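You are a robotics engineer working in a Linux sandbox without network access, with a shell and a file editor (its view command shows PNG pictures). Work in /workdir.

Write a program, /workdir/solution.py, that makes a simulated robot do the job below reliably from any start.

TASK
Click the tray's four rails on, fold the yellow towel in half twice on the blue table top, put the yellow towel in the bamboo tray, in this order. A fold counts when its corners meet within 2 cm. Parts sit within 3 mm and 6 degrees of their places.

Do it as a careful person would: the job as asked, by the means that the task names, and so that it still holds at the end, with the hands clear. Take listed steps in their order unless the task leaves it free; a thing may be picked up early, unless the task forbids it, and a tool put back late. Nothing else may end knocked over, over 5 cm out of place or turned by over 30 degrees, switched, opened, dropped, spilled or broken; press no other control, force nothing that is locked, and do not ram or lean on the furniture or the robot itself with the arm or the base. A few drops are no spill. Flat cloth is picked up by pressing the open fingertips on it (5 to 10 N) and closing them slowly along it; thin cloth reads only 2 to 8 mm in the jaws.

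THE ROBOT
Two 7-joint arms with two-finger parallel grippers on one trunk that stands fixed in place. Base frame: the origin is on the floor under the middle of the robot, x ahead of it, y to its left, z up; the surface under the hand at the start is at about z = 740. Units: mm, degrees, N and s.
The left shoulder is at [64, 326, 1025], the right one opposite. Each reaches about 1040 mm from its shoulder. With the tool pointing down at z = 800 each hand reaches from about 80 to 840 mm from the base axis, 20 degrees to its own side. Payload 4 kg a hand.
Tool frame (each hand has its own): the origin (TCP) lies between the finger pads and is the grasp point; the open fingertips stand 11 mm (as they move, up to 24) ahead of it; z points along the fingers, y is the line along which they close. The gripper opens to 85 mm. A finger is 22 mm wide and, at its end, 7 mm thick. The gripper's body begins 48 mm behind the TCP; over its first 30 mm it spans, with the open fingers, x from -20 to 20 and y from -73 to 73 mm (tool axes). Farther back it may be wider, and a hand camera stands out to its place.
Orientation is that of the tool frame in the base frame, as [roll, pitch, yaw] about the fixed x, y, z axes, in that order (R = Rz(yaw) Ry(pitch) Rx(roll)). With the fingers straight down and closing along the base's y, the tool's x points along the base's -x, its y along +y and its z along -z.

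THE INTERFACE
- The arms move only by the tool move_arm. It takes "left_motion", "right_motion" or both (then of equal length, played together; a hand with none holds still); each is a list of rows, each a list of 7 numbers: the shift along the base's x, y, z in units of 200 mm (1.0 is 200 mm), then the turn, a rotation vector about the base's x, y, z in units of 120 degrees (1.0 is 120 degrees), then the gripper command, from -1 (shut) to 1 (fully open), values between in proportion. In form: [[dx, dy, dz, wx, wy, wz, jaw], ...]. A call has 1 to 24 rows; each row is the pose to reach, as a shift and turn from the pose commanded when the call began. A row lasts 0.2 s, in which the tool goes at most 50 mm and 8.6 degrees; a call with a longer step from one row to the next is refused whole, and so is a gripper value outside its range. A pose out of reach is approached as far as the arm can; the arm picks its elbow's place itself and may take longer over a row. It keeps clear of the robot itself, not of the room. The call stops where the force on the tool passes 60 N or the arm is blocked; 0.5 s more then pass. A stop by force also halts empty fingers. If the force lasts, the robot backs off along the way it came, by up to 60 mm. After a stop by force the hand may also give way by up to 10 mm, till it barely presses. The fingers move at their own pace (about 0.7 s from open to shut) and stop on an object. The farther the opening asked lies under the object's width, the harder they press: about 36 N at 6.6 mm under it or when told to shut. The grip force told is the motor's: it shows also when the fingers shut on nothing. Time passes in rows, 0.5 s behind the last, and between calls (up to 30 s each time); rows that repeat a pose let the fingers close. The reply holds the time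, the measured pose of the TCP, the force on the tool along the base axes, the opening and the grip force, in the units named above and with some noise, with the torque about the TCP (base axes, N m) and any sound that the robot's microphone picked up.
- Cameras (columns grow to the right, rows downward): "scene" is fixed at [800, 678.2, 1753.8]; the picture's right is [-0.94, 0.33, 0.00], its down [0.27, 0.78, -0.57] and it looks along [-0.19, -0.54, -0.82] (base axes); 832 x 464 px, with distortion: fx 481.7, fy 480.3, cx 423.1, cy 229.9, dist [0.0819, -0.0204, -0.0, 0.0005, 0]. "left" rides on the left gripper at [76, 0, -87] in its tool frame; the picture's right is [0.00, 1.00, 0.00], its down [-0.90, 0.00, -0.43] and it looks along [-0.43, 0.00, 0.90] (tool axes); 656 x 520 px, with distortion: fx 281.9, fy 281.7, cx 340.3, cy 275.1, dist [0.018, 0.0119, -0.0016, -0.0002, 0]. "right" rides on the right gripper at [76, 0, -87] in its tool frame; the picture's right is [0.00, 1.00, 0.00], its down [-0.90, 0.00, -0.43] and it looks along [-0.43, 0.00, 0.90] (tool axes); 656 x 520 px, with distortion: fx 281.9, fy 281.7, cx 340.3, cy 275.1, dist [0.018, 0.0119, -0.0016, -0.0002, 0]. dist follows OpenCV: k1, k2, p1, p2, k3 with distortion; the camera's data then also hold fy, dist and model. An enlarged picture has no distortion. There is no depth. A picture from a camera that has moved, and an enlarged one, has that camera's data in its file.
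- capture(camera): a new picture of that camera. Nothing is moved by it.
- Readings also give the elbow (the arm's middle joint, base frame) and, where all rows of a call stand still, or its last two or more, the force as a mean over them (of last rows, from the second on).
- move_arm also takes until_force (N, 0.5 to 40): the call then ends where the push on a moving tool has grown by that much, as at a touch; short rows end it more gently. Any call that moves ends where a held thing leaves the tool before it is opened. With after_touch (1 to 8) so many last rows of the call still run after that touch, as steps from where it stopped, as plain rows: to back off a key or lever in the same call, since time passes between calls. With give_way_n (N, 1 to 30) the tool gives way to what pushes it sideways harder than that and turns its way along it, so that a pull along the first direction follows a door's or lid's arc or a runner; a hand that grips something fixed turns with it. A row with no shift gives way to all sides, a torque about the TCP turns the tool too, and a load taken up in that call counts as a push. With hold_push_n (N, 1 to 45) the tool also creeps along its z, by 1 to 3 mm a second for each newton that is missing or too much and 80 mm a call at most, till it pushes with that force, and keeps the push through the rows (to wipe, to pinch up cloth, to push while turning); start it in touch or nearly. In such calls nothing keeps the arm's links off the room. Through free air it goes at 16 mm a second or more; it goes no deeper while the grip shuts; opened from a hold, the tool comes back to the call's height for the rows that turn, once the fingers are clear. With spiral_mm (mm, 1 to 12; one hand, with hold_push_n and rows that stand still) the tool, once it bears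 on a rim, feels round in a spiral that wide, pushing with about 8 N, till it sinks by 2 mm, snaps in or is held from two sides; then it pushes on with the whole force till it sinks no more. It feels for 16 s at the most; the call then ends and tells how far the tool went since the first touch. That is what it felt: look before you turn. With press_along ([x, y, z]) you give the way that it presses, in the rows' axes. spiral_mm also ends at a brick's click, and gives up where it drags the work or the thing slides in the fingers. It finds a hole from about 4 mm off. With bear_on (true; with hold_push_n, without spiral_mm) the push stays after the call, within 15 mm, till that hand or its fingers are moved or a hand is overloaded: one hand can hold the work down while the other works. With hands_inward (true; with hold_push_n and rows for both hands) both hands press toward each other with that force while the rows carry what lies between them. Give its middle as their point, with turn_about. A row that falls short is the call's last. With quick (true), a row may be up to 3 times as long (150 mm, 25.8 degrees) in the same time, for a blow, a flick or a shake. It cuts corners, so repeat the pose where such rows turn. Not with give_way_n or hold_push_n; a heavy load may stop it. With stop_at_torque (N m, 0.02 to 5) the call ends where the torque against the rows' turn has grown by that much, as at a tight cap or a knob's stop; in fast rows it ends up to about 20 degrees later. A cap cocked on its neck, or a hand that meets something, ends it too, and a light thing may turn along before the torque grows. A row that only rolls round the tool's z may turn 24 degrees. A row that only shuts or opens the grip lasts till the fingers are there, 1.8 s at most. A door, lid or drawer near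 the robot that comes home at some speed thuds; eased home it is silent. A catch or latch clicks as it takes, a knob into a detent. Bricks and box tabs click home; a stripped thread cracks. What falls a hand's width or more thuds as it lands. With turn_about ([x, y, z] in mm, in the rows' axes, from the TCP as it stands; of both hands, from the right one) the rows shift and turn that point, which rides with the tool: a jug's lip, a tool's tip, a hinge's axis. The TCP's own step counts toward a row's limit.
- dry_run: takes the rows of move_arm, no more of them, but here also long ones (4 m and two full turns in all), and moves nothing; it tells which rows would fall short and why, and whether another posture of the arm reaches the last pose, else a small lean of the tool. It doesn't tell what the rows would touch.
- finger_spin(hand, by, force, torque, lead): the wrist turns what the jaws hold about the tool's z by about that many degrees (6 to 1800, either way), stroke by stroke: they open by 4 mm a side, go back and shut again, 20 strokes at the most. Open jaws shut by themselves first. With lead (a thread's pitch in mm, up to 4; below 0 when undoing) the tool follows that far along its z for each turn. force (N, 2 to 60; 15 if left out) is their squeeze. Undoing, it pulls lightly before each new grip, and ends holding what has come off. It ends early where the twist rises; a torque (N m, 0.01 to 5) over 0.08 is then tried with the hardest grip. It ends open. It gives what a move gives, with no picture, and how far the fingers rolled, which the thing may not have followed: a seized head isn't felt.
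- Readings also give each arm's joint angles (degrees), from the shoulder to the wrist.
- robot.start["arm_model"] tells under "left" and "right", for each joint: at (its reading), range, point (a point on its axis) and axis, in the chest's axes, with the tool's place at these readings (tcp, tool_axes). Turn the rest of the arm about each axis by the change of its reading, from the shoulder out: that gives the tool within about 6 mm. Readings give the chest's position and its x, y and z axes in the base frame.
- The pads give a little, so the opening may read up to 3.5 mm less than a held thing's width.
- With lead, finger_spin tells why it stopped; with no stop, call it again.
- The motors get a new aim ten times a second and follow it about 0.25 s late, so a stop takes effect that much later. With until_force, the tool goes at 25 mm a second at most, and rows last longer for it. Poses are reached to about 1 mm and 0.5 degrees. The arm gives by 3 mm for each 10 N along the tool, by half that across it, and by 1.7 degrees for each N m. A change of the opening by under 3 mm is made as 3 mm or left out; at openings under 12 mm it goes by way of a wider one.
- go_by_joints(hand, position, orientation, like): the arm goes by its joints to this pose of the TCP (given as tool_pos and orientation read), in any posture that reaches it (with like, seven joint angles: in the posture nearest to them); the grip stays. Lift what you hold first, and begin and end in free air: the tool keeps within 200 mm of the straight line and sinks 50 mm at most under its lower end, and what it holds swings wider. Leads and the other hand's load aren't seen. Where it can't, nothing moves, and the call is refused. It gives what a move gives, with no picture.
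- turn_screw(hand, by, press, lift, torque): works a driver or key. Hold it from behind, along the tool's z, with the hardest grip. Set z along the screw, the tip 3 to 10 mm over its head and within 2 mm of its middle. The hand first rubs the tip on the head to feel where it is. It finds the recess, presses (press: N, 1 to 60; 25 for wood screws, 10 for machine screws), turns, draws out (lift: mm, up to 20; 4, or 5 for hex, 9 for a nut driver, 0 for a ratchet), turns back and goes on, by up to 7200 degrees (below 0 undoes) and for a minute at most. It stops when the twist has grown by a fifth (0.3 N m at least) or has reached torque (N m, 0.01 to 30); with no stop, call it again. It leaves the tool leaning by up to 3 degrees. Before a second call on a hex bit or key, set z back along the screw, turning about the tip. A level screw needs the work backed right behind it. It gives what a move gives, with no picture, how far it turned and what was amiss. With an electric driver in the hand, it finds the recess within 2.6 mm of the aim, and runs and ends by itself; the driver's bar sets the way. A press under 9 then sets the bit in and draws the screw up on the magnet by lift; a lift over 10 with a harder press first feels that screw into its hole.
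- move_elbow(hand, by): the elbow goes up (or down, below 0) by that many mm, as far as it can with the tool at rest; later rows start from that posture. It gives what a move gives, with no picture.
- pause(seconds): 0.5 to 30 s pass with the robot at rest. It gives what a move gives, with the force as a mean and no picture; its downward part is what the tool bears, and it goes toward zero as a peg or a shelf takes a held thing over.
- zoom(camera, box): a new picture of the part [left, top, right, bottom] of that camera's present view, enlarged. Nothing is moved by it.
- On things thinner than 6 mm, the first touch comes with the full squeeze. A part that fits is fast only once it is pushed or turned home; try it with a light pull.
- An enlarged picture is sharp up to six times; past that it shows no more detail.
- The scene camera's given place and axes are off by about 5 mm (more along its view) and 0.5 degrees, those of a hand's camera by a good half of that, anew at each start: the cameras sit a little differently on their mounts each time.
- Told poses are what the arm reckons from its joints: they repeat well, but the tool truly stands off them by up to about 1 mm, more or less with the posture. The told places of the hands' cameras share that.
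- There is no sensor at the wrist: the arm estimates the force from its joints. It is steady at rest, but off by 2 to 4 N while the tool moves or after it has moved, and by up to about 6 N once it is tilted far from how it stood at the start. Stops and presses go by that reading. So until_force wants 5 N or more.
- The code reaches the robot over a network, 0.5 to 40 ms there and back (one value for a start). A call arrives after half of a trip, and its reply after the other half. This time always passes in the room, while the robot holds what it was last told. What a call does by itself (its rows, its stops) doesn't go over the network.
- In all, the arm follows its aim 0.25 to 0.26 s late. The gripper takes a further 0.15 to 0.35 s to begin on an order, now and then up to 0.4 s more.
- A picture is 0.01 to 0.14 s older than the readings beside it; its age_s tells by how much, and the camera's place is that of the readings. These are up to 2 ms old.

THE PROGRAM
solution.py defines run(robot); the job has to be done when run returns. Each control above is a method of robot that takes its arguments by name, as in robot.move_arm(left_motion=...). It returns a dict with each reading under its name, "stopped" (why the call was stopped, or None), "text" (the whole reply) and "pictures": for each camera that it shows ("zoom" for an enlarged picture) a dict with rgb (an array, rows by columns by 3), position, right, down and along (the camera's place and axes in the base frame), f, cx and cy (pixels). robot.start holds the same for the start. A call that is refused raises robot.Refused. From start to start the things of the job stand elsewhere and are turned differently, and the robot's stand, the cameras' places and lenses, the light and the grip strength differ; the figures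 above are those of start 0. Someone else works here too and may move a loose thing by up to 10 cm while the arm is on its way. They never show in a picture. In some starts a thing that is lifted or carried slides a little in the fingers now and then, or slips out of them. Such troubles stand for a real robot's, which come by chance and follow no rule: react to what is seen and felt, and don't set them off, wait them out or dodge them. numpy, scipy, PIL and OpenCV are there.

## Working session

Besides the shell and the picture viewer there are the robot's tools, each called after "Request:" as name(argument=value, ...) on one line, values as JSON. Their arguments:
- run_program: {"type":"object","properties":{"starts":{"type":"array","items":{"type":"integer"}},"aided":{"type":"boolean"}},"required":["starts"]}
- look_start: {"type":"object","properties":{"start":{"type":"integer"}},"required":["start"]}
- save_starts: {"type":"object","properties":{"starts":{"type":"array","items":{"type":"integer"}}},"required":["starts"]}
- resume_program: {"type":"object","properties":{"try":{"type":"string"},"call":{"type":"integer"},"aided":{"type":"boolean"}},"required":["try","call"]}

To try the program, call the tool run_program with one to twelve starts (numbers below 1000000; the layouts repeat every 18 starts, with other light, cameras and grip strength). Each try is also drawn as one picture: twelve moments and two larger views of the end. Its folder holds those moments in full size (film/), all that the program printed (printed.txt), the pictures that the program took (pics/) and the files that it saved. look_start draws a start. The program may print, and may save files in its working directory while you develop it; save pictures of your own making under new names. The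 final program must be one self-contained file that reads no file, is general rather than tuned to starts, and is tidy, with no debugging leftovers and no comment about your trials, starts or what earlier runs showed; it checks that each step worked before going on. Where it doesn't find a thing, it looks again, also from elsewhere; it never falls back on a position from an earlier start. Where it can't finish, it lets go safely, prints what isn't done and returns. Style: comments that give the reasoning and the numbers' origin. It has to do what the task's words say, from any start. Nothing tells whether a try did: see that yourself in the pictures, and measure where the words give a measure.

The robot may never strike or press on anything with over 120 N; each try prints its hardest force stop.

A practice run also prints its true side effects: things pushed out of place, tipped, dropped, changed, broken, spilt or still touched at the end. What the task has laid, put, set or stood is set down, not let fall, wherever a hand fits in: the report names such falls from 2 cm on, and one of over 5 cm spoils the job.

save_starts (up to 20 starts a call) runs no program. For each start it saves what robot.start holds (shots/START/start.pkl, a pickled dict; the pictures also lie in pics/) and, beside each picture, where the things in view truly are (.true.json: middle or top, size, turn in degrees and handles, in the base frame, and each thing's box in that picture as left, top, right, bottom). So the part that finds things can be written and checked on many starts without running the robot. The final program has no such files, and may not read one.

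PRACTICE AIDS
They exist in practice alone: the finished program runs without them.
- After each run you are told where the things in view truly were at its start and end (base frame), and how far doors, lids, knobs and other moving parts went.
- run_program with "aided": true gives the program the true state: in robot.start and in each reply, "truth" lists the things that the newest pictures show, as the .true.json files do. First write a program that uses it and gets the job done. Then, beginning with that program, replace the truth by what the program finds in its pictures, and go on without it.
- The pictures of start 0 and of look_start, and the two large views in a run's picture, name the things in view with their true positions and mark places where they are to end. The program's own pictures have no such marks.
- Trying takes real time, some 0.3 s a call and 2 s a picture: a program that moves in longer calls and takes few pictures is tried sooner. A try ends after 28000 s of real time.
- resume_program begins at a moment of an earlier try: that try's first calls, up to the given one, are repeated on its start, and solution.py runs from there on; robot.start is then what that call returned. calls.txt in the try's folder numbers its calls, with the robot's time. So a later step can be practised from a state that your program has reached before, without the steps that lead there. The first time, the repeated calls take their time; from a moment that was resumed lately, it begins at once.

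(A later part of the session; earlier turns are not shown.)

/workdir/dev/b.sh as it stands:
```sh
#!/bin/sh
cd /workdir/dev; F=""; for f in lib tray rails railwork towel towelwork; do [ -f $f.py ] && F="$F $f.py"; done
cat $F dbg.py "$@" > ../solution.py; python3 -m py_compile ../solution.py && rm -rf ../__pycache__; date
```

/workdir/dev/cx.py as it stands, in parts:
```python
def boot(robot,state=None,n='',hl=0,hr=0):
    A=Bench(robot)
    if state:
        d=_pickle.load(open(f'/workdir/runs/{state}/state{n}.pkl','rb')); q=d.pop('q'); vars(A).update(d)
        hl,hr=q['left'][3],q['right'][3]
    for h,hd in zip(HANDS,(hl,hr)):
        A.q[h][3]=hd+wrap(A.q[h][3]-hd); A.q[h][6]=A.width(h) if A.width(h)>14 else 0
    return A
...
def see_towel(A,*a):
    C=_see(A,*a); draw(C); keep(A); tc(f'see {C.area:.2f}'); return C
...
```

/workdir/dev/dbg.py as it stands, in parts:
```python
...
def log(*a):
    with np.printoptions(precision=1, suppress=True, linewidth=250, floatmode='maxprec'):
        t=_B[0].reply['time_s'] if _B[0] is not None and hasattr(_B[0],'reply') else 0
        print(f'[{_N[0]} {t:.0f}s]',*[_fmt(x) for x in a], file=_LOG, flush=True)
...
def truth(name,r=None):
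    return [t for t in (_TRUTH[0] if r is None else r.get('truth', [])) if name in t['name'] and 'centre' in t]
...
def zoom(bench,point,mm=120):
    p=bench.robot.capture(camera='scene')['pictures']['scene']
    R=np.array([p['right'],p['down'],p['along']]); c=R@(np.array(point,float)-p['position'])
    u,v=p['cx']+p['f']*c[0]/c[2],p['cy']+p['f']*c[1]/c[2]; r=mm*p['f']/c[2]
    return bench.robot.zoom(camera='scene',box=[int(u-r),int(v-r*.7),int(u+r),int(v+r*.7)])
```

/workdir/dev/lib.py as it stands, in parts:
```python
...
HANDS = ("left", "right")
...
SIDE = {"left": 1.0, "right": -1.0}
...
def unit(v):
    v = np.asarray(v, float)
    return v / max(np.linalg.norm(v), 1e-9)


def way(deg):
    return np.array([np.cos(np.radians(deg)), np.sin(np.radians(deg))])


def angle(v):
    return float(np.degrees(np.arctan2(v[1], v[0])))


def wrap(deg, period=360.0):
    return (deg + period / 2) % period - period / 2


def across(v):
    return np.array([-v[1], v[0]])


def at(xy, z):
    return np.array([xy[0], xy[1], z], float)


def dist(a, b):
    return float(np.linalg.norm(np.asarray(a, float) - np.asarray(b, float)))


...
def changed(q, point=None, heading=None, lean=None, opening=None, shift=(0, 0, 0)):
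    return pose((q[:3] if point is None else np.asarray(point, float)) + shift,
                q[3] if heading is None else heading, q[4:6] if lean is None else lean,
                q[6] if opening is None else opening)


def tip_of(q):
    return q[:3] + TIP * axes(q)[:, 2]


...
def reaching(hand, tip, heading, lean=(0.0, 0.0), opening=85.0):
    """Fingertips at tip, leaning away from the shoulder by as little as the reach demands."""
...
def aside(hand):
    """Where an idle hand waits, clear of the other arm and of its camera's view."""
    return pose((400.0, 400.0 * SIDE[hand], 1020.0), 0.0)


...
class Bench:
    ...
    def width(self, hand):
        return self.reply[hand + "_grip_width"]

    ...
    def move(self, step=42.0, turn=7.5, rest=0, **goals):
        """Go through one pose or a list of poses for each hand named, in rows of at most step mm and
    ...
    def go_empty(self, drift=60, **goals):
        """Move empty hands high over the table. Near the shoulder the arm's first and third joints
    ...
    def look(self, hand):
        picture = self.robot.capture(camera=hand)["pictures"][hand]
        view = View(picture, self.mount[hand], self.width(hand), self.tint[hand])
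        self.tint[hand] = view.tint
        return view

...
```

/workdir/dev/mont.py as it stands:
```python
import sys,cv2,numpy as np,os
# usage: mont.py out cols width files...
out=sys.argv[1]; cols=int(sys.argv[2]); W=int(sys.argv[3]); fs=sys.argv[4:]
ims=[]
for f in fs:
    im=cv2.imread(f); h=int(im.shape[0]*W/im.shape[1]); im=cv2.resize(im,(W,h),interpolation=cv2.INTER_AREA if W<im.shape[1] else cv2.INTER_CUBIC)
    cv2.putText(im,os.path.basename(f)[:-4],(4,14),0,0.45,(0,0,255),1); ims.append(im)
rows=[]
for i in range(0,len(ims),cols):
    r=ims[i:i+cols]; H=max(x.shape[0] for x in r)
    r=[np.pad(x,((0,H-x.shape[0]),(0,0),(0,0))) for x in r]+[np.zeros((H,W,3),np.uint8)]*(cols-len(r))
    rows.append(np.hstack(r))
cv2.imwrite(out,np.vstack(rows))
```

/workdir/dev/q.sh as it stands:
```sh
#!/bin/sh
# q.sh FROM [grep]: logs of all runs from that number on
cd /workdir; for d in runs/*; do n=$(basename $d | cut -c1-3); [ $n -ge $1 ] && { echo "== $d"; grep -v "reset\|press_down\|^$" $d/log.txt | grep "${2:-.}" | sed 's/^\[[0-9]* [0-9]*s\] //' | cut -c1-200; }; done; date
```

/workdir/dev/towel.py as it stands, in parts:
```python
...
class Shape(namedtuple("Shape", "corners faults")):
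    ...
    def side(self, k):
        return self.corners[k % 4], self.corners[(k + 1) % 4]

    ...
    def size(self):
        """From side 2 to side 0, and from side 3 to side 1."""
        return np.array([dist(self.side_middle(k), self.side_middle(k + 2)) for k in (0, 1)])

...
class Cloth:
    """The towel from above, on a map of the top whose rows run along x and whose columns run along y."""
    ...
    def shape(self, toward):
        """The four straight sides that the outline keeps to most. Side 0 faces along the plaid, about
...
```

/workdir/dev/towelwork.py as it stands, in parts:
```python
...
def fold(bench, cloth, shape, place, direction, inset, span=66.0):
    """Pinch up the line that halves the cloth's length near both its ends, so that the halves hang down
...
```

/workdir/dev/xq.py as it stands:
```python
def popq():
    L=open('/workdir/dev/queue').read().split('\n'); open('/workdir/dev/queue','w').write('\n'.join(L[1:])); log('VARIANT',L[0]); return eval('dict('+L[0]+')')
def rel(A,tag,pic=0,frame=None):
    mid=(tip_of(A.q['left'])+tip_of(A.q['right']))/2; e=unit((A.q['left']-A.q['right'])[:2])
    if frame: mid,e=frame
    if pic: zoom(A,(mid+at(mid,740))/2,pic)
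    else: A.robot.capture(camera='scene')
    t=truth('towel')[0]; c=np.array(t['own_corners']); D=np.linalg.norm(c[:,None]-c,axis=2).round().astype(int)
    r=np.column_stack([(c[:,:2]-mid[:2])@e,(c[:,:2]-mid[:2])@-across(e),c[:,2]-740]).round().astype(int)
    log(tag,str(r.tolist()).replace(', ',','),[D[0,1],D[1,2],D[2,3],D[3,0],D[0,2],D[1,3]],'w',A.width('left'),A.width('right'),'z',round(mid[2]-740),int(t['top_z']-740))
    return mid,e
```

```bash
cd /workdir; dev/q.sh 052 | cut -c1-190; ls runs/053_start71/pics | head -40; grep -h "pinched\|carried" runs/051_start64/log.txt runs/051_start66/log.txt | cut -c1-170
```

```text
== runs/052_start71
start [[387,308,741],[391,-143,741],[702,-145,741],[700,308,741]] (451 311 453 313 552 547) 0.97 747
== {'span': 30, 'tail': 14, 'pic': 1}
 pinched [[-15,20,1],[-17,22,1]] w 2.90 1.20 top 15
 down [[-59,0,3],[-72,-2,23]] w 2.90 0.80 top 23
 open [[-61,-2,5],[-82,-2,28]] w 29.6 30.0 top 29
FLIP [[-56,-2,5],[-62,-2,27]] w 85.2 85.2 top 27
 pinched [[-16,19,1],[-17,21,1]] w 2.30 2.90 top 22
RELAY [[53,1,1],[59,4,1]] w 84.8 85.2 top 23
    [[453,307,741],[459,-146,741],[649,-145,741],[646,307,741]] (453 190 452 193 493 490) 0.78 763
== {'span': 24, 'tail': 8, 'pic': 1}
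 pinched [[-6,20,1],[-15,18,1]] w 0.00 8.80 top 22
  STOP stopped in row 3 (right hand): the held thing left the tool None
FAILED Traceback (most recent call last):
  File "solution.py", line 1497, in run
    log('==',v); flip(A,**v); zoom(A,(500,y,745),260)
                 ~~~~^^^^^^^
  File "solution.py", line 1472, in flip
    go(A,[S(r*.8,r*.85),S(r*1.2,r*.85),S(2*r,zend+8),S(2*r,zend)],step=15)
    ~~^^^^^^^^^^^^^^^^^^^^^^^^^^^^^^^^^^^^^^^^^^^^^^^^^^^^^^^^^^^^^^^^^^^^
  File "solution.py", line 1449, in go
    def go(A,sts,**k): A.move(**{h:[s[h] for s in sts] for h in sts[0]},**k)
                       ~~~~~~^^^^^^^^^^^^^^^^^^^^^^^^^^^^^^^^^^^^^^^^^^^^^^^
  File "solution.py", line 308, in move
    raise Mishap(reply["stopped"].split(";")[0])
<run_path>.Mishap: stopped in row 3 (right hand): the held thing left the tool
== runs/053_start71
  pinched [[-160,-209,1],[-154,205,1],[156,207,1],[155,-209,1]] (414 310 416 315 522 517) w 2.00 2.00 z 1 18
see 0.52 [[551,-126,741],[565,-123,745],[767,112,742],[760,110,741]] (15 310 7 315 321 304) 0.51 757
[319.7 230.9 319.7 229.9] [9.7 4.5 2.8 9.7]
== -95 {'span': 66}
  up [[593,-79,741],[586,-84,773],[755,53,742],[750,54,741]] (33 220 5 206 209 217) 0.43 829
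  w (4.40 4.40 4.40) F [-1.3  0.9 -3.1] 735.2
  after [[541,-142,741],[559,-128,742],[763,76,742],[757,77,741]] (23 288 6 308 311 285) 0.49 763
== 95 {'span': 34}
  up [[557,-137,741],[577,-123,742],[776,92,742],[769,93,741]] (24 293 7 313 317 289) 0.50 762
  w (0.00 0.00 0.00) F [ 0.5  1.3 -2.6] 744.1
  after [[559,-136,741],[579,-122,742],[774,91,742],[768,91,741]] (24 289 6 309 313 285) 0.49 762
== -30 {'span': 50, 'push': 4}
  up [[615,-110,741],[631,-93,748],[766,58,742],[762,61,741]] (24 203 5 225 226 202) 0.43 820
  w (4.80 4.40 4.40) F [ 0.9  0.1 -1.8] 738.5
  after [[576,-136,741],[597,-123,741],[777,83,742],[773,85,741]] (25 274 5 296 297 272) 0.48 764
== 35 {'span': 50, 'push': 12}
  up [[606,-128,741],[630,-110,743],[752,31,774],[757,40,748]] (30 189 28 226 218 197) 0.42 826
  w (7.50 4.00 4.00) F [ 0.7  0.2 -3.6] 738.2
  after [[602,-129,741],[625,-113,741],[723,26,743],[743,15,742]] (28 170 23 202 197 174) 0.42 770
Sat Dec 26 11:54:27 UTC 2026
218_right.json
218_right.png
219_right.json
219_right.png
221_right.json
221_right.png
225_scene.json
225_scene.png
237_right.json
237_right.png
239_right.json
239_right.png
241_right.json
241_right.png
246_zoom.json
246_zoom.png
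249_zoom.json
249_zoom.png
251_zoom.json
251_zoom.png
253_zoom.json
253_zoom.png
258_zoom.json
258_zoom.png
264_zoom.json
264_zoom.png
266_zoom.json
266_zoom.png
268_zoom.json
268_zoom.png
270_zoom.json
270_zoom.png
275_zoom.json
275_zoom.png
280_zoom.json
280_zoom.png
283_zoom.json
283_zoom.png
285_zoom.json
285_zoom.png
[312 483s]   pinched [[-156,-203,1],[-151,200,1],[164,193,2],[157,-196,1]] (403 315 389 313 510 501) w 2.40 11.2 z 1 33
[314 486s]   carried [[-151,-13,19],[-151,22,34],[160,13,36],[162,-4,35]] (38 312 17 314 313 315) w 2.40 11.2 z 231 261
[316 490s]   carried [[-150,4,9],[-146,17,24],[166,9,35],[163,5,29]] (20 313 8 314 317 309) w 2.40 11.2 z 222 251
[319 496s]   carried [[-151,206,1],[-148,196,3],[163,194,3],[164,192,2]] (11 311 2 315 314 312) w 2.40 11.2 z 12 38
[335 526s]   pinched [[-118,-126,1],[-107,-125,3],[-112,124,3],[-108,134,2]] (11 249 10 260 250 259) w 4.40 4.40 z 2 33
[337 528s]   carried [[-113,3,36],[-105,-1,40],[-110,11,43],[-84,2,7]] (10 13 45 41 11 39) w 4.40 3.20 z 166 199
[339 532s]   carried [[-103,-23,30],[-90,-25,34],[-108,26,35],[-82,-10,1]] (14 54 55 38 49 37) w 4.10 3.20 z 157 189
[341 536s]   carried [[-114,125,2],[-108,110,1],[-112,124,6],[-86,158,1]] (16 16 43 44 4 53) w 4.10 3.20 z 12 39
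[367 581s]   pinched [[-110,58,2],[-106,42,1],[-111,46,12],[-79,91,1]] (16 13 56 45 15 55) w 6.50 8.00 z 4 38
[370 589s]   carried [[-105,12,94],[-92,5,97],[-110,13,114],[-74,13,66]] (15 26 60 42 21 37) w 6.50 7.70 z 160 193
[372 593s]   carried [[-109,47,11],[-96,39,9],[-111,33,10],[-80,73,10]] (15 17 51 39 14 37) w 6.00 7.70 z 20 57
[233 370s]   pinched [[-160,-193,1],[-156,192,1],[156,195,1],[155,-197,6]] (385 312 392 315 501 498) w 2.90 2.40 z 2 31
[235 373s]   carried [[-166,-17,44],[-154,-4,39],[154,4,32],[149,-2,32]] (18 308 8 315 321 303) w 2.90 2.40 z 229 259
[237 377s]   carried [[-164,-9,31],[-152,-6,29],[158,8,28],[151,1,25]] (13 310 10 315 322 303) w 2.90 2.40 z 220 250
[240 384s]   carried [[-164,185,1],[-155,191,1],[158,195,2],[154,193,1]] (11 313 5 318 322 309) w 2.90 2.40 z 12 38
```

```bash
cd /workdir; for s in 58 59 62 71; do echo "== $s"; sed -n '/SPREAD/,$p' runs/051_start$s/log.txt | grep "pinched\|carried\|see" | head -10 | cut -c1-170; done; for s in 38 47; do echo "== $s"; sed -n '/SPREAD/,$p' runs/044_start$s/log.txt | grep "pinched\|carried\|see" | head -12 | cut -c1-170; done
```

```text
== 58
[256 419s]   pinched [[-157,-195,2],[-150,195,1],[161,194,3],[151,-195,1]] (390 311 389 308 502 493) w 3.20 2.40 z 1 31
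[258 423s]   carried [[-158,-9,38],[-140,-5,35],[170,-1,57],[150,-2,36]] (19 311 29 308 329 290) w 3.20 2.40 z 231 261
[261 429s]   carried [[-157,9,29],[-135,21,26],[175,6,54],[150,6,28]] (25 311 36 307 333 285) w 3.20 2.40 z 222 251
[264 435s]   carried [[-159,186,1],[-145,195,3],[168,186,2],[150,192,2]] (17 313 19 309 327 295) w 3.20 2.40 z 12 39
[273 444s] see 0.51 [[568,-90,741],[584,-85,743],[779,160,742],[772,142,742]] (17 313 19 309 327 295) 0.50 771
== 59
[265 441s]   pinched [[-162,-186,1],[-151,195,1],[165,192,3],[151,-198,1]] (382 316 390 313 500 496) w 3.20 3.80 z 2 25
[267 444s]   carried [[-166,-14,49],[-153,-11,49],[159,24,40],[137,-58,46]] (13 314 85 306 327 294) w 3.20 3.80 z 234 258
[269 449s]   carried [[-160,-18,33],[-150,-4,37],[163,10,33],[147,-24,30]] (17 313 38 306 324 297) w 3.20 3.50 z 224 247
[272 456s]   carried [[-158,163,1],[-154,190,1],[162,192,3],[142,108,1]] (28 316 86 305 322 307) w 3.20 3.50 z 12 32
[283 469s] see 0.50 [[550,-85,741],[574,-98,741],[779,141,743],[702,181,741]] (27 315 87 306 322 307) 0.49 767
[290 492s]   pinched [[-80,-130,1],[-108,-125,1],[-111,124,1],[-33,121,1]] (28 249 78 255 256 258) w 4.80 4.80 z 3 32
[292 495s]   carried [[-85,-4,21],[-102,-11,42],[-120,15,50],[-80,-8,23]] (28 33 53 6 49 29) w 4.50 4.80 z 165 194
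[294 499s]   carried [[-81,-13,13],[-88,-23,31],[-100,-2,20],[-68,-22,15]] (21 27 39 16 23 26) w 4.50 4.50 z 157 187
[296 503s]   carried [[-101,119,8],[-102,76,5],[-105,132,7],[-59,115,1]] (43 56 49 43 14 59) w 4.50 4.50 z 15 41
[303 512s] see 0.28 [[652,36,748],[609,49,744],[665,30,746],[662,77,741]] (45 59 47 43 14 60) 0.27 773
== 62
[276 451s]   pinched [[-159,-198,1],[-151,197,1],[166,190,1],[158,-194,1]] (395 317 384 317 506 499) w 3.20 11.2 z 1 29
[278 454s]   carried [[-164,8,35],[-131,4,20],[181,-11,61],[137,-11,30]] (37 315 54 302 347 269) w 3.20 10.8 z 231 254
[280 459s]   carried [[-170,1,28],[-126,0,10],[182,-20,60],[142,-16,18]] (47 313 58 312 354 268) w 3.20 10.8 z 222 243
[283 465s]   carried [[-172,176,1],[-132,215,1],[183,180,1],[143,197,2]] (56 316 43 316 355 275) w 3.20 10.4 z 12 32
[294 477s] see 0.54 [[552,-105,741],[608,-99,741],[784,164,741],[771,123,741]] (56 316 43 316 355 275) 0.54 758
[301 498s]   pinched [[-96,-143,1],[-128,-101,1],[-111,141,1],[-122,104,2]] (53 243 39 248 285 205) w 3.20 4.40 z 2 34
[303 501s]   carried [[-81,-19,16],[-123,-14,68],[-104,1,35],[-116,-7,66]] (67 41 34 62 36 11) w 3.20 4.40 z 175 207
[305 506s]   carried [[-81,-12,11],[-104,-25,59],[-108,10,32],[-106,1,49]] (55 44 19 47 41 28) w 2.90 4.40 z 167 197
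[307 511s]   carried [[-79,157,1],[-120,96,2],[-109,140,1],[-110,118,1]] (73 45 22 50 35 24) w 2.90 4.40 z 11 39
[316 522s] see 0.30 [[687,45,741],[617,26,742],[662,22,741],[641,29,741]] (73 45 22 49 34 24) 0.29 772
== 71
[188 327s]   pinched [[-162,-196,1],[-154,188,1],[156,191,1],[153,-202,1]] (384 310 393 315 501 496) w 3.20 2.30 z 1 33
[190 330s]   carried [[-172,-8,40],[-153,3,41],[156,-6,40],[141,-9,27]] (22 309 20 313 328 295) w 2.30 2.00 z 234 266
[192 335s]   carried [[-171,5,29],[-150,11,31],[159,-2,34],[141,-4,19]] (22 309 23 313 330 292) w 2.30 2.00 z 223 255
[195 342s]   carried [[-173,188,1],[-155,192,2],[157,195,1],[141,205,1]] (19 311 19 315 330 296) w 2.30 2.00 z 11 42
[206 353s] see 0.52 [[560,-112,741],[575,-100,742],[777,136,741],[775,118,741]] (19 311 18 315 330 296) 0.51 756
[213 373s]   pinched [[-118,-125,1],[-120,-106,2],[-111,134,1],[-118,126,1]] (19 240 11 251 259 232) w 8.50 10.4 z 2 28
[215 375s]   carried [[-21,-60,1],[-95,-18,48],[-107,14,32],[-20,37,2]] (97 37 95 96 117 104) w 3.20 10.4 z 169 189
[217 379s]   carried [[-3,-111,1],[-77,4,46],[-103,3,26],[31,-17,1]] (144 33 138 100 153 119) w 3.20 2.90 z 160 189
[219 384s]   carried [[-21,86,1],[-91,108,1],[-120,128,1],[47,188,2]] (73 35 177 122 107 160) w 3.20 2.90 z 12 36
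[228 394s] see 0.32 [[644,122,741],[639,49,741],[650,17,741],[763,152,742]] (73 34 176 123 105 161) 0.31 779
== 38
[200 326s] see 0.52 [[584,-123,741],[595,-123,746],[794,118,744],[790,119,741]] (12 313 5 318 320 311) 0.50 756
[219 372s] see 0.27 [[668,50,741],[650,20,741],[665,9,744],[664,15,741]] (35 19 7 35 41 15) 0.26 773
[233 397s] see 0.28 [[668,50,741],[650,20,741],[665,9,744],[664,15,741]] (35 19 7 35 41 15) 0.26 773
[249 434s] see 0.26 [[568,-271,749],[561,-300,749],[570,-311,752],[565,-306,749]] (30 15 8 35 40 7) 0.26 771
== 47
[174 310s] see 0.52 [[586,-120,741],[592,-124,741],[794,113,746],[782,128,749]] (7 311 19 316 312 316) 0.51 758
[192 353s] see 0.27 [[643,47,741],[625,61,741],[661,13,744],[654,50,741]] (23 60 38 11 39 31) 0.26 770
[206 380s] see 0.28 [[643,47,741],[625,61,741],[661,13,744],[654,50,741]] (23 60 38 11 39 31) 0.26 770
[224 421s] see 0.27 [[577,-277,749],[500,-255,752],[563,-305,750],[578,-277,750]] (80 80 32 1 31 81) 0.26 774
```

```bash
cd /workdir; R=runs/053_start71/pics; python3 dev/mont.py pics/m.png 4 330 $R/246_zoom.png $R/249_zoom.png $R/251_zoom.png $R/253_zoom.png $R/280_zoom.png $R/283_zoom.png $R/285_zoom.png $(ls $R/*zoom.png | tail -5)
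```

```text
(no output)
```

View /workdir/pics/m.png

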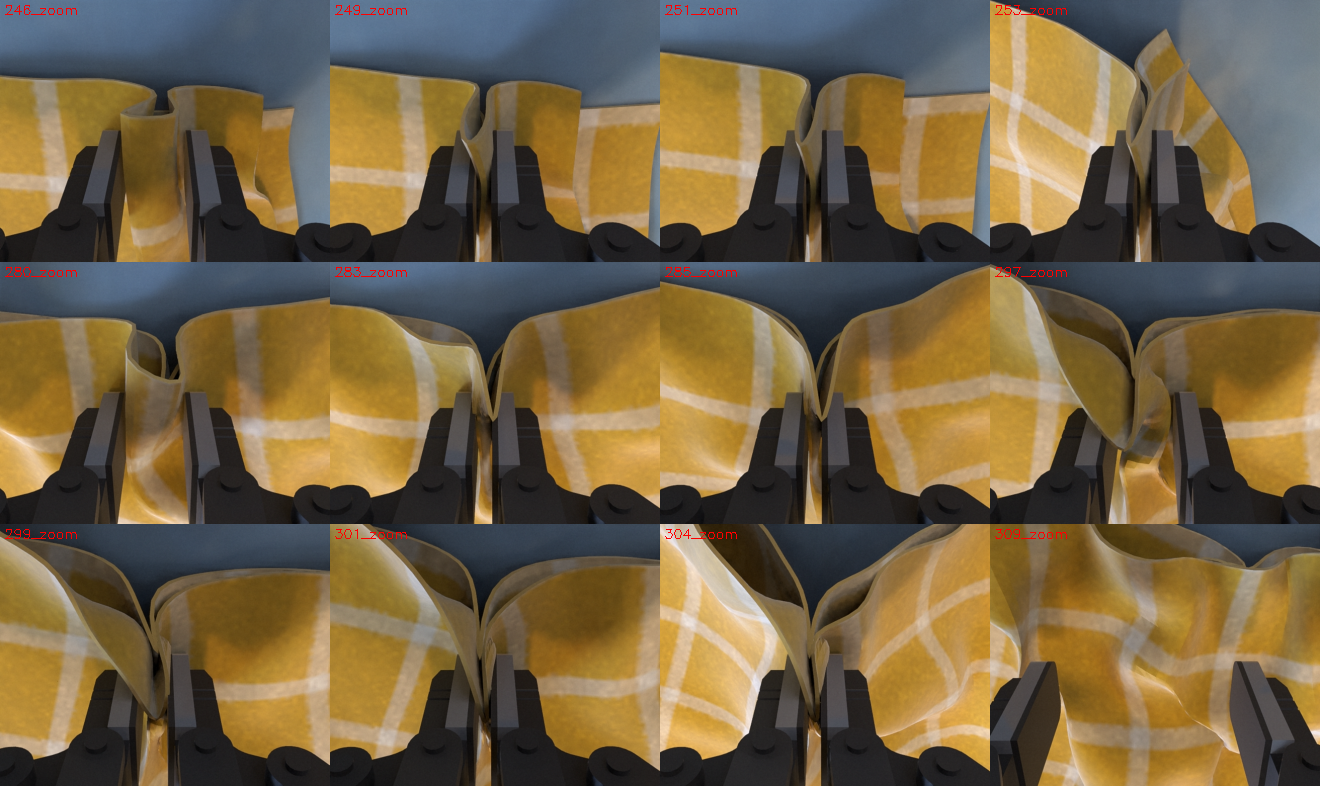

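```bash
cd /workdir/dev; cat > e3.py <<'E'
def TC(A):
    A.robot.capture(camera='scene'); return np.array(truth('towel')[0]['own_corners'])
def zp(A,hs):
    for h in hs: A.robot.zoom(camera=h,box=[200,195,480,405])
def go(A,sts,**k): A.move(**{h:[s[h] for s in sts] for h in sts[0]},**k)
def edge_pinch(A,E,d,hd,depth,margin,lean,push,pic=0,n=5):
    """E: hand -> point on the edge, d inward, hd: hand -> heading"""
    w0=depth+margin
    Q=lambda z,w:{h:reaching(h,at(E[h]+d*(depth-w/2),z),hd[h],lean*d,w) for h in E}
    A.go_empty(30,**{h:Q(850,w0).get(h,aside(h)) for h in HANDS}); A.move(**Q(748,w0))
    A.move(**{h:A.q[h] for h in E},rest=6,hold_push_n=push)
    log('  pressed',[(tip_of(A.q[h])[2],np.array(A.reply[h+'_ft_force']),A.reply[h+'_wrist_torque']) for h in E])
    q0={h:A.q[h].copy() for h in E}
    ws=np.linspace(w0-4,0,max(2,int(w0/n)))
    for part in ((ws[ws>22],ws[ws<=22]) if pic else (ws,)):
        A.move(**{h:[changed(q0[h],opening=w,shift=at(d*(w0-w)/2,A.q[h][2]-q0[h][2])) for w in part] for h in E},rest=2,hold_push_n=push)
        if pic: zp(A,E)
    return {h:tip_of(A.q[h])[:2] for h in E}
def show(A,tag,c0):
    c=TC(A); D=np.linalg.norm(c[:,None]-c,axis=2).round().astype(int)
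    log(tag,str((c-[0,0,740]).round().astype(int).tolist()).replace(', ',','),[D[0,1],D[1,2],D[2,3],D[3,0],D[0,2],D[1,3]],'w',A.width('left'),A.width('right'),'top',int(truth('towel')[0]['top_z']-740)); return c
def flip(A,E,G,d,hd,depth=45,margin=8,lean=1.5,push=10,pic=1,zend=6,op=24,arc=.85):
    P=edge_pinch(A,E,d,hd,depth,margin,lean,push,pic); show(A,' pinched',0); log('   tips',list(P.values()),'goal',list(G.values()))
    r=np.mean([dist(P[h],G[h]) for h in P])/2
    S=lambda t,z,w=0.:{h:reaching(h,at(P[h]+t*(G[h]-P[h]),740+z),hd[h],opening=w) for h in P}
    go(A,[S(.03,20)]+[S(.5-.5*np.cos(a),r*arc*np.sin(a)) for a in np.radians((35,65,90))],step=15); show(A,' top',0)
    if pic: zp(A,P)
    go(A,[S(.5-.5*np.cos(a),r*arc*np.sin(a)) for a in np.radians((115,145))]+[S(1,zend+12),S(1,zend)],step=15); show(A,' down',0)
    if pic: zp(A,P)
    go(A,[S(1,zend,op)]); go(A,[S(1,70,op)],step=15); go(A,[S(1,70,85)]); c=show(A,'FLIP',0)
    if pic: zp(A,P)
    return c
E
cat > x9.py <<'E'
def run(robot):
  try:
    A=boot(robot,'051_start71',182); c=TC(A); show(A,'start',0)
    o=np.argsort(c[:,0]); far=sorted(o[2:],key=lambda i:-c[i,1]); near=sorted(o[:2],key=lambda i:-c[i,1])
    e=unit(c[far[0],:2]-c[far[1],:2]); d=across(e); al=12
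    E={h:c[i,:2]-SIDE[h]*al*e for h,i in zip(HANDS,far)}; G={h:c[i,:2]-SIDE[h]*al*e for h,i in zip(HANDS,near)}
    c=flip(A,E,G,d,{'left':angle(e),'right':angle(e)-180})
    C=see_towel(A,400); zoom(A,(480,80,745),260)
    # fold 2, one hand
    e=np.array([1.,0]); d=np.array([0,1.])
    c=flip(A,{'right':c[near[1],:2]+20*e},{'right':c[near[0],:2]+20*e},d,{'right':0},depth=45,margin=14,lean=3,push=12)
    C=see_towel(A,320); zoom(A,(480,180,745),200)
  except Exception: log('FAILED',_tb.format_exc())
E
./b.sh cx.py xq.py e3.py x9.py
```

```text
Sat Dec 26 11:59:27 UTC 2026
```

Request:
resume_program(try="051_start71", call=182, aided=true)

```text
start 71: the program ran to its end; ended at 361 s after 45 calls; force stops 0; side effects: glass towel is still touched; picture: runs/054_start71/film.png
truly, at the start (base frame, mm): bamboo tray middle [598.0, -316.0, 758.0], turned 92.0 degrees; long tray rail middle [381.0, 124.0, 747.0], turned 102.0 degrees; long tray rail middle [365.0, 356.0, 747.0], turned -120.0 degrees; short tray rail middle [432.0, 240.0, 753.0], turned -1.0 degrees; short tray rail middle [639.0, 174.0, 747.0], turned -108.0 degrees; yellow towel middle [519.0, -41.0, 760.0], its own corners [[458.0, 59.0, 741.0], [455.0, -84.0, 741.0], [633.0, -103.0, 741.0], [579.0, 87.0, 741.0]], 22% lying open; blue table top top [571.0, -65.0, 740.0], turned 90.0 degrees; bamboo tray top [598.0, -316.0, 748.0], turned -88.0 degrees; cutlery divider middle [411.0, 510.0, 795.0], turned -90.0 degrees; cutlery holder middle [508.0, 510.0, 784.0], turned -90.0 degrees; cutlery divider middle [375.0, 510.0, 795.0], turned -90.0 degrees; divider packing middle [393.0, 510.0, 752.0], turned -90.0 degrees; drain bung middle [313.0, 510.0, 751.0],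 turned -90.0 degrees; glass prong middle [485.0, 595.0, 801.0], turned -90.0 degrees; glass prong middle [529.0, 595.0, 801.0], turned -90.0 degrees; glass prong middle [441.0, 595.0, 801.0], turned -90.0 degrees
truly, at the end (base frame, mm): bamboo tray middle [598.0, -316.0, 758.0], turned 92.0 degrees; long tray rail middle [602.0, -422.0, 779.0], turned 92.0 degrees; long tray rail middle [593.0, -210.0, 779.0], turned 92.0 degrees; short tray rail middle [455.0, -322.0, 779.0], turned -88.0 degrees; short tray rail middle [741.0, -311.0, 779.0], turned -88.0 degrees; yellow towel middle [430.0, 223.0, 755.0], its own corners [[385.0, 309.0, 742.0], [392.0, 292.0, 799.0], [425.0, 292.0, 834.0], [378.0, 307.0, 752.0]], 22% lying open; blue table top top [571.0, -65.0, 740.0], turned 90.0 degrees; bamboo tray top [598.0, -316.0, 748.0], turned -88.0 degrees; cutlery divider middle [411.0, 510.0, 795.0], turned -90.0 degrees; cutlery divider middle [375.0, 510.0, 795.0], turned -90.0 degrees; divider packing middle [393.0, 510.0, 752.0], turned -90.0 degrees; cutlery holder middle [508.0, 510.0, 784.0], turned -90.0 degrees; drain bung middle [313.0, 510.0, 751.0], turned -90.0 degrees; glass prong middle [397.0, 595.0, 801.0], turned -90.0 degrees; glass prong middle [441.0, 595.0, 801.0], turned -90.0 degrees; glass prong middle [485.0, 595.0, 801.0], turned -90.0 degrees
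```

```bash
cd /workdir; dev/q.sh 054 | cut -c1-220; R=runs/054_start71; python3 dev/mont.py pics/m.png 5 300 $R/pics/*zoom.png $R/c*.png
```

```text
== runs/054_start71
start [[387,308,1],[391,-143,1],[702,-145,1],[700,308,1]] (451 311 453 313 552 547) w 84.8 85.2 top 7
  pressed ((736.0 [-1.8 -1.   9.9] (0.29 0.16 -0.10)) (736.5 [-1.1 -0.4 10.7] (-0.03 0.21 0.27)))
 pinched [[391,309,1],[394,-143,1],[663,-141,1],[657,300,3]] (452 269 441 266 526 515) w 2.90 6.00 top 20
   tips ([657.  295.1] [ 660.5 -131.9]) goal ([387.1 296. ] [ 390.9 -131. ])
 top [[389,308,1],[393,-141,1],[523,-141,101],[518,302,111]] (449 164 443 170 479 473) w 2.90 2.90 top 126
 down [[391,308,1],[378,-138,0],[392,-140,2],[387,301,9]] (446 14 441 11 448 439) w 2.90 2.90 top 27
FLIP [[386,311,2],[375,-135,1],[404,-133,5],[379,309,12]] (446 29 443 12 444 444) w 85.2 85.2 top 25
see 0.49 [[386,311,742],[375,-135,741],[404,-133,745],[379,309,752]] (446 29 443 12 444 444) 0.47 765
  pressed ((736.0 [-0.4 -1.1 10.9] (-0.38 -0.03 0.22)))
 pinched [[385,309,2],[382,-90,5],[415,-91,40],[378,307,12]] (399 48 401 12 403 397) w 85.2 4.00 top 41
   tips ([395.6 -90.1]) goal ([406. 311.])
 top [[385,309,2],[386,110,171],[419,110,206],[378,307,12]] (261 48 280 12 287 253) w 85.2 4.00 top 207
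  REACH (left_joint angles: [-3.2, 7.2, 10.1, 103.8, -1.5, 69.2, 13.7] right_joint angles: [51.8, 73.6, -47.6, 29.1, 45.5, 84.4, -72.8] right hand out of reach, approached as far as the arm can: row 1
FAILED Traceback (most recent call last):
  File "solution.py", line 1486, in run
    c=flip(A,{'right':c[near[1],:2]+20*e},{'right':c[near[0],:2]+20*e},d,{'right':0},depth=45,margin=14,lean=3,push=12)
  File "solution.py", line 1471, in flip
    go(A,[S(.5-.5*np.cos(a),r*arc*np.sin(a)) for a in np.radians((115,145))]+[S(1,zend+12),S(1,zend)],step=15); show(A,' down',0)
    ~~^^^^^^^^^^^^^^^^^^^^^^^^^^^^^^^^^^^^^^^^^^^^^^^^^^^^^^^^^^^^^^^^^^^^^^^^^^^^^^^^^^^^^^^^^^^^^^^^^^^^^^^^
  File "solution.py", line 1448, in go
    def go(A,sts,**k): A.move(**{h:[s[h] for s in sts] for h in sts[0]},**k)
                       ~~~~~~^^^^^^^^^^^^^^^^^^^^^^^^^^^^^^^^^^^^^^^^^^^^^^^
  File "solution.py", line 310, in move
    raise Mishap("a pose was out of reach")
<run_path>.Mishap: a pose was out of reach
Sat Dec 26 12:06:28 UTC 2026
```

View /workdir/pics/m.png

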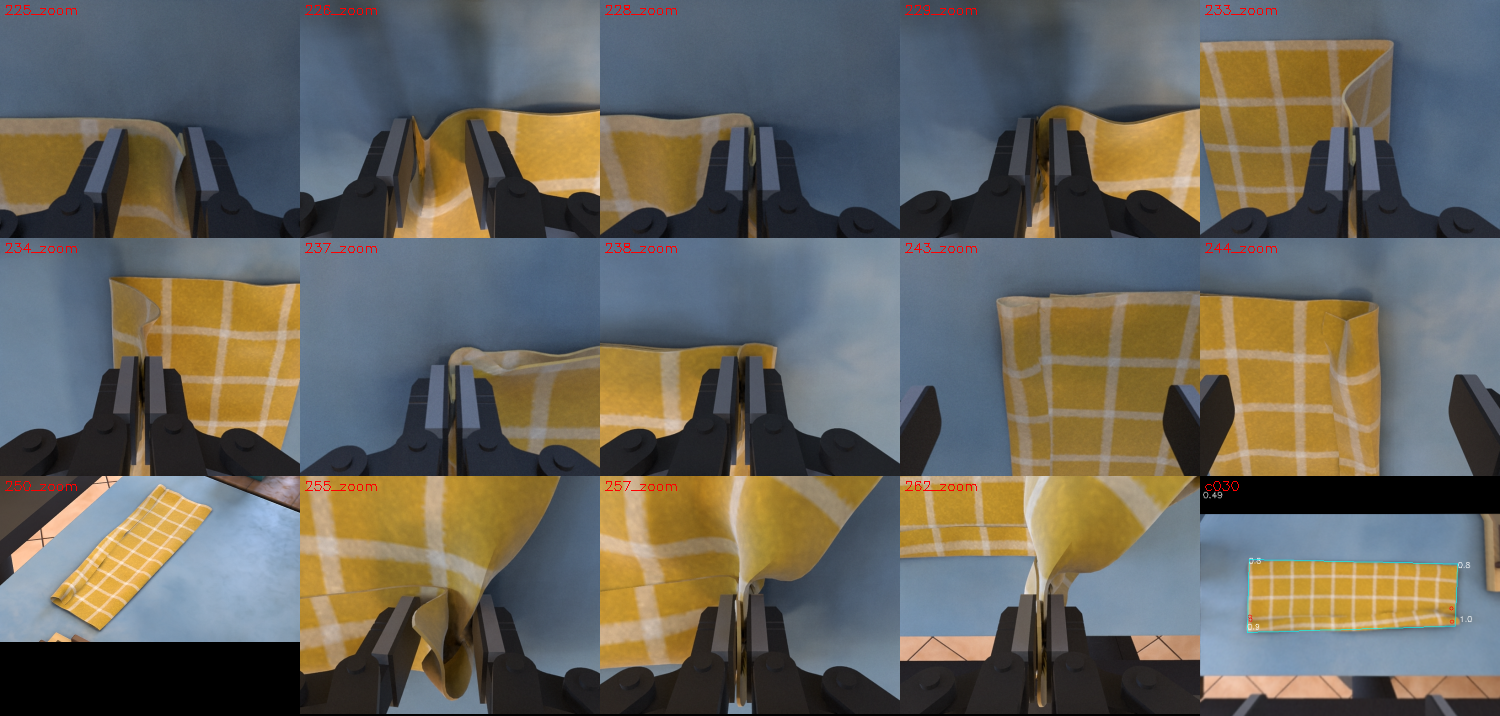

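```bash
cd /workdir/dev; cat >> e3.py <<'E'
def outw(hd): return {'left':hd,'right':hd-180}
def pair(mid,hd,gap,z,w=0.,lean=(0,0)): return {h:reaching(h,at(mid+SIDE[h]*way(hd)*gap/2,740+z),outw(hd)[h],np.array(lean,float),w) for h in HANDS}
def sfold(A,S,x0=440,y=80,depth=40,al=14,margin=14,lean=3,push=12,short=4,zend=7,pic=1):
    # S.side(0): the hems; side(3): the near side edge, from the crease end to the hems
    a,b=S.side(3); e=unit(a-b); d=-across(e); hd=90+wrap(angle(e)-90)
    E={'left':a-(al+12)*e,'right':b+al*e}
    P=edge_pinch(A,E,d,outw(hd),depth,margin,lean,push,pic); c=show(A,' pinched',0); log('   tips',list(P.values()))
    held=np.argsort(np.linalg.norm(c[:,:2]-P['right'],axis=1)); L=313-depth; gap=dist(*P.values()); mid=(P['left']+P['right'])/2; X=np.array([1.,0]); o=np.array([x0,y])
    go(A,[pair(mid+d*20,hd,gap,50),pair(mid+d*.4*L,hd,gap,.8*L),pair(mid+d*.4*L,hd,gap,L+40)],step=20); show(A,' up',0)
    go(A,[pair(o-70*X,90,gap,L+30)],step=20,rest=3); show(A,' swung',0)
    go(A,[pair(o+5*X,90,gap,L-5),pair(o+(L/2+30)*X,90,gap,L/2-8)],step=15); c=show(A,' laid',0)
    for h in HANDS: A.robot.capture(camera=h)
    p2=c[held[2:],:2].mean(0); g=p2+[short,al+gap/2]; r=L/2; f=g+r*X
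    go(A,[pair(f+r*.95*np.cos(t)*X,90,gap,r*.95*np.sin(t)) for t in np.radians((100,130,155))]+[pair(g,90,gap,zend+14),pair(g,90,gap,zend)],step=15); show(A,' down',0); log('   tip',tip_of(A.q['right']))
    if pic: zp(A,HANDS)
    go(A,[pair(g+8*X,90,gap,zend,22)]); go(A,[pair(g+8*X,90,gap,70,22)],step=15); go(A,[pair(g+8*X,90,gap,70,85)]); c=show(A,'SFOLD',0)
    if pic: zp(A,HANDS)
def restow(A,S,depth=48,al=26,margin=12,lean=4,push=12,pic=1,x1=600,y=80):
    b,a=S.side(0); e=unit(a-b); d=across(e); hd=angle(e)
    E={'left':a-al*e,'right':b+al*e}
    P=edge_pinch(A,E,d,outw(hd),depth,margin,lean,push,pic); c=show(A,' pinched',0)
    L=S.size[0]-depth; gap=dist(*P.values()); mid=(P['left']+P['right'])/2; X=np.array([1.,0]); o=np.array([x1-L,y])
    go(A,[pair(mid+d*.5*L,hd,gap,L*.9),pair(o-40*X,90,gap,L+50)],step=15); show(A,' up',0); zoom(A,(*o,800),160)
    go(A,[pair(o-30*X,90,gap,L+15),pair(o+10*X,90,gap,L-8),pair(o+L*X,90,gap,18),pair(o+L*X,90,gap,4)],step=15); show(A,' down',0)
    go(A,[pair(o+(L+10)*X,90,gap,4,36)]); go(A,[pair(o+(L+10)*X,90,gap,70,36)],step=15); go(A,[pair(o+(L+10)*X,90,gap,70,85)]); show(A,'STOW',0)
    if pic: zp(A,HANDS)
E
cat > x9.py <<'E'
def run(robot):
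  try:
    A=boot(robot,'051_start71',182); C=Cloth(A,A.look('right')); S=C.shape(0)
    fold(A,C,S,(600,80),-40,24,53.); C=see_towel(A,360); S=C.shape(-40); log(S.lengths,S.faults,S.corners); show(A,'FOLD1',0)
    sfold(A,S); A.towel=np.array([520,80.])
    C=see_towel(A,300); S=C.shape(0); log(S.lengths,S.faults); zoom(A,(520,80,745),170)
    restow(A,S)
    C=see_towel(A,300); S=C.shape(0); log(S.lengths,S.faults); zoom(A,(520,80,745),170)
  except Exception: log('FAILED',_tb.format_exc())
E
./b.sh cx.py xq.py e3.py x9.py
```

```text
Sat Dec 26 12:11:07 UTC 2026
```

Request:
resume_program(try="051_start71", call=182, aided=true)

```text
start 71: the program ran to its end; ended at 426 s after 85 calls; force stops 0; side effects: none; picture: runs/055_start71/film.png
truly, at the start (base frame, mm): bamboo tray middle [598.0, -316.0, 758.0], turned 92.0 degrees; long tray rail middle [381.0, 124.0, 747.0], turned 102.0 degrees; long tray rail middle [365.0, 356.0, 747.0], turned -120.0 degrees; short tray rail middle [432.0, 240.0, 753.0], turned -1.0 degrees; short tray rail middle [639.0, 174.0, 747.0], turned -108.0 degrees; yellow towel middle [519.0, -41.0, 760.0], its own corners [[458.0, 59.0, 741.0], [455.0, -84.0, 741.0], [633.0, -103.0, 741.0], [579.0, 87.0, 741.0]], 22% lying open; blue table top top [571.0, -65.0, 740.0], turned 90.0 degrees; bamboo tray top [598.0, -316.0, 748.0], turned -88.0 degrees; cutlery divider middle [411.0, 510.0, 795.0], turned -90.0 degrees; cutlery holder middle [508.0, 510.0, 784.0], turned -90.0 degrees; cutlery divider middle [375.0, 510.0, 795.0], turned -90.0 degrees; divider packing middle [393.0, 510.0, 752.0], turned -90.0 degrees; drain bung middle [313.0, 510.0, 751.0], turned -90.0 degrees; glass prong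 middle [485.0, 595.0, 801.0], turned -90.0 degrees; glass prong middle [529.0, 595.0, 801.0], turned -90.0 degrees; glass prong middle [441.0, 595.0, 801.0], turned -90.0 degrees
truly, at the end (base frame, mm): bamboo tray middle [598.0, -316.0, 758.0], turned 92.0 degrees; long tray rail middle [602.0, -422.0, 779.0], turned 92.0 degrees; long tray rail middle [593.0, -210.0, 779.0], turned 92.0 degrees; short tray rail middle [455.0, -322.0, 779.0], turned -88.0 degrees; short tray rail middle [741.0, -311.0, 779.0], turned -88.0 degrees; yellow towel middle [558.0, 95.0, 750.0], its own corners [[604.0, 137.0, 743.0], [467.0, -15.0, 741.0], [562.0, -65.0, 741.0], [493.0, 6.0, 742.0]], 28% lying open; blue table top top [571.0, -65.0, 740.0], turned 90.0 degrees; bamboo tray top [598.0, -316.0, 748.0], turned -88.0 degrees; cutlery divider middle [411.0, 510.0, 795.0], turned -90.0 degrees; cutlery divider middle [375.0, 510.0, 795.0], turned -90.0 degrees; cutlery holder middle [508.0, 510.0, 784.0], turned -90.0 degrees; divider packing middle [393.0, 510.0, 752.0], turned -90.0 degrees; glass prong middle [397.0, 595.0, 801.0], turned -90.0 degrees; glass prong middle [441.0, 595.0, 801.0], turned -90.0 degrees; drain bung middle [313.0, 510.0, 751.0], turned -90.0 degrees; glass prong middle [485.0, 595.0, 801.0], turned -90.0 degrees
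```

```bash
cd /workdir; dev/q.sh 055 | cut -c1-220; R=runs/055_start71; python3 dev/mont.py pics/m.png 5 300 $R/pics/*zoom.png $R/c*.png
```

```text
== runs/055_start71
see 0.52 [[575,-111,741],[584,-106,742],[785,130,742],[780,128,741]] (10 310 5 315 320 305) 0.50 756
[319.3 230.2 320.  229.8] [8.9 4.5 3.6 8.9] [[ 582.3 -114.9]
 [ 788.5  129. ]
 [ 612.7  277.6]
 [ 406.4   33. ]]
FOLD1 [[575,-111,1],[584,-106,2],[785,130,2],[780,128,1]] (10 310 5 315 320 305) w 85.2 85.2 top 16
  pressed ((736.5 [-2.7  0.3 12.3] (0.02 0.54 -0.04)) (736.9 [-2.9  0.2 11.9] (-0.11 -0.04 0.08)))
 pinched [[599,-83,1],[601,-86,19],[780,132,2],[776,130,1]] (18 283 5 277 281 279) w 7.50 10.8 top 21
   tips ([453.2  47.3] [597.6 -76.4])
 up [[538,124,162],[666,-3,321],[654,5,19],[610,38,1]] (240 302 58 196 219 327) w 5.60 10.8 top 326
 swung [[372,161,154],[366,-24,320],[366,-13,16],[370,37,1]] (249 304 52 197 222 325) w 5.20 10.8 top 321
 laid [[533,139,8],[601,-23,146],[404,-15,4],[374,63,18]] (223 243 85 177 201 274) w 5.20 10.8 top 146
 down [[500,169,3],[388,30,24],[449,-13,4],[387,52,7]] (180 77 90 163 189 28) w 5.20 10.8 top 37
   tip [392.3  37.5 746.2]
SFOLD [[503,168,3],[365,34,1],[450,-13,4],[390,54,4]] (192 97 90 161 189 32) w 85.2 85.2 top 36
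see 0.30 [[503,168,743],[365,34,741],[450,-13,744],[390,54,744]] (192 97 90 161 189 32) 0.28 776
[246.7 156.8 288.1 186.8] [12.1 12.1 64.9 64.9]
  pressed ((736.5 [-1.8 -0.3 11.8] (0.13 0.26 -0.14)) (734.8 [ 0.8 -3.3 11. ] (0.06 -0.35 0.14)))
 pinched [[497,174,15],[361,35,1],[458,-14,2],[387,55,2]] (195 109 99 163 192 33) w 6.80 3.20 top 41
 up [[442,134,166],[411,-2,23],[413,-55,114],[428,17,23]] (200 105 117 185 198 25) w 4.00 3.20 top 197
 down [[603,130,8],[458,-4,1],[551,-60,1],[488,13,2]] (198 109 96 164 197 34) w 3.60 3.20 top 42
STOW [[604,137,3],[467,-15,1],[562,-65,1],[493,6,2]] (205 107 99 172 206 33) w 85.2 85.2 top 33
see 0.28 [[604,137,743],[467,-15,741],[562,-65,741],[493,6,742]] (205 107 99 172 206 33) 0.28 773
[247.3 144.3 211.7 200.9] [19.5 11.8 11.8 35.1]
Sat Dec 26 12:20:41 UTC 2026
```

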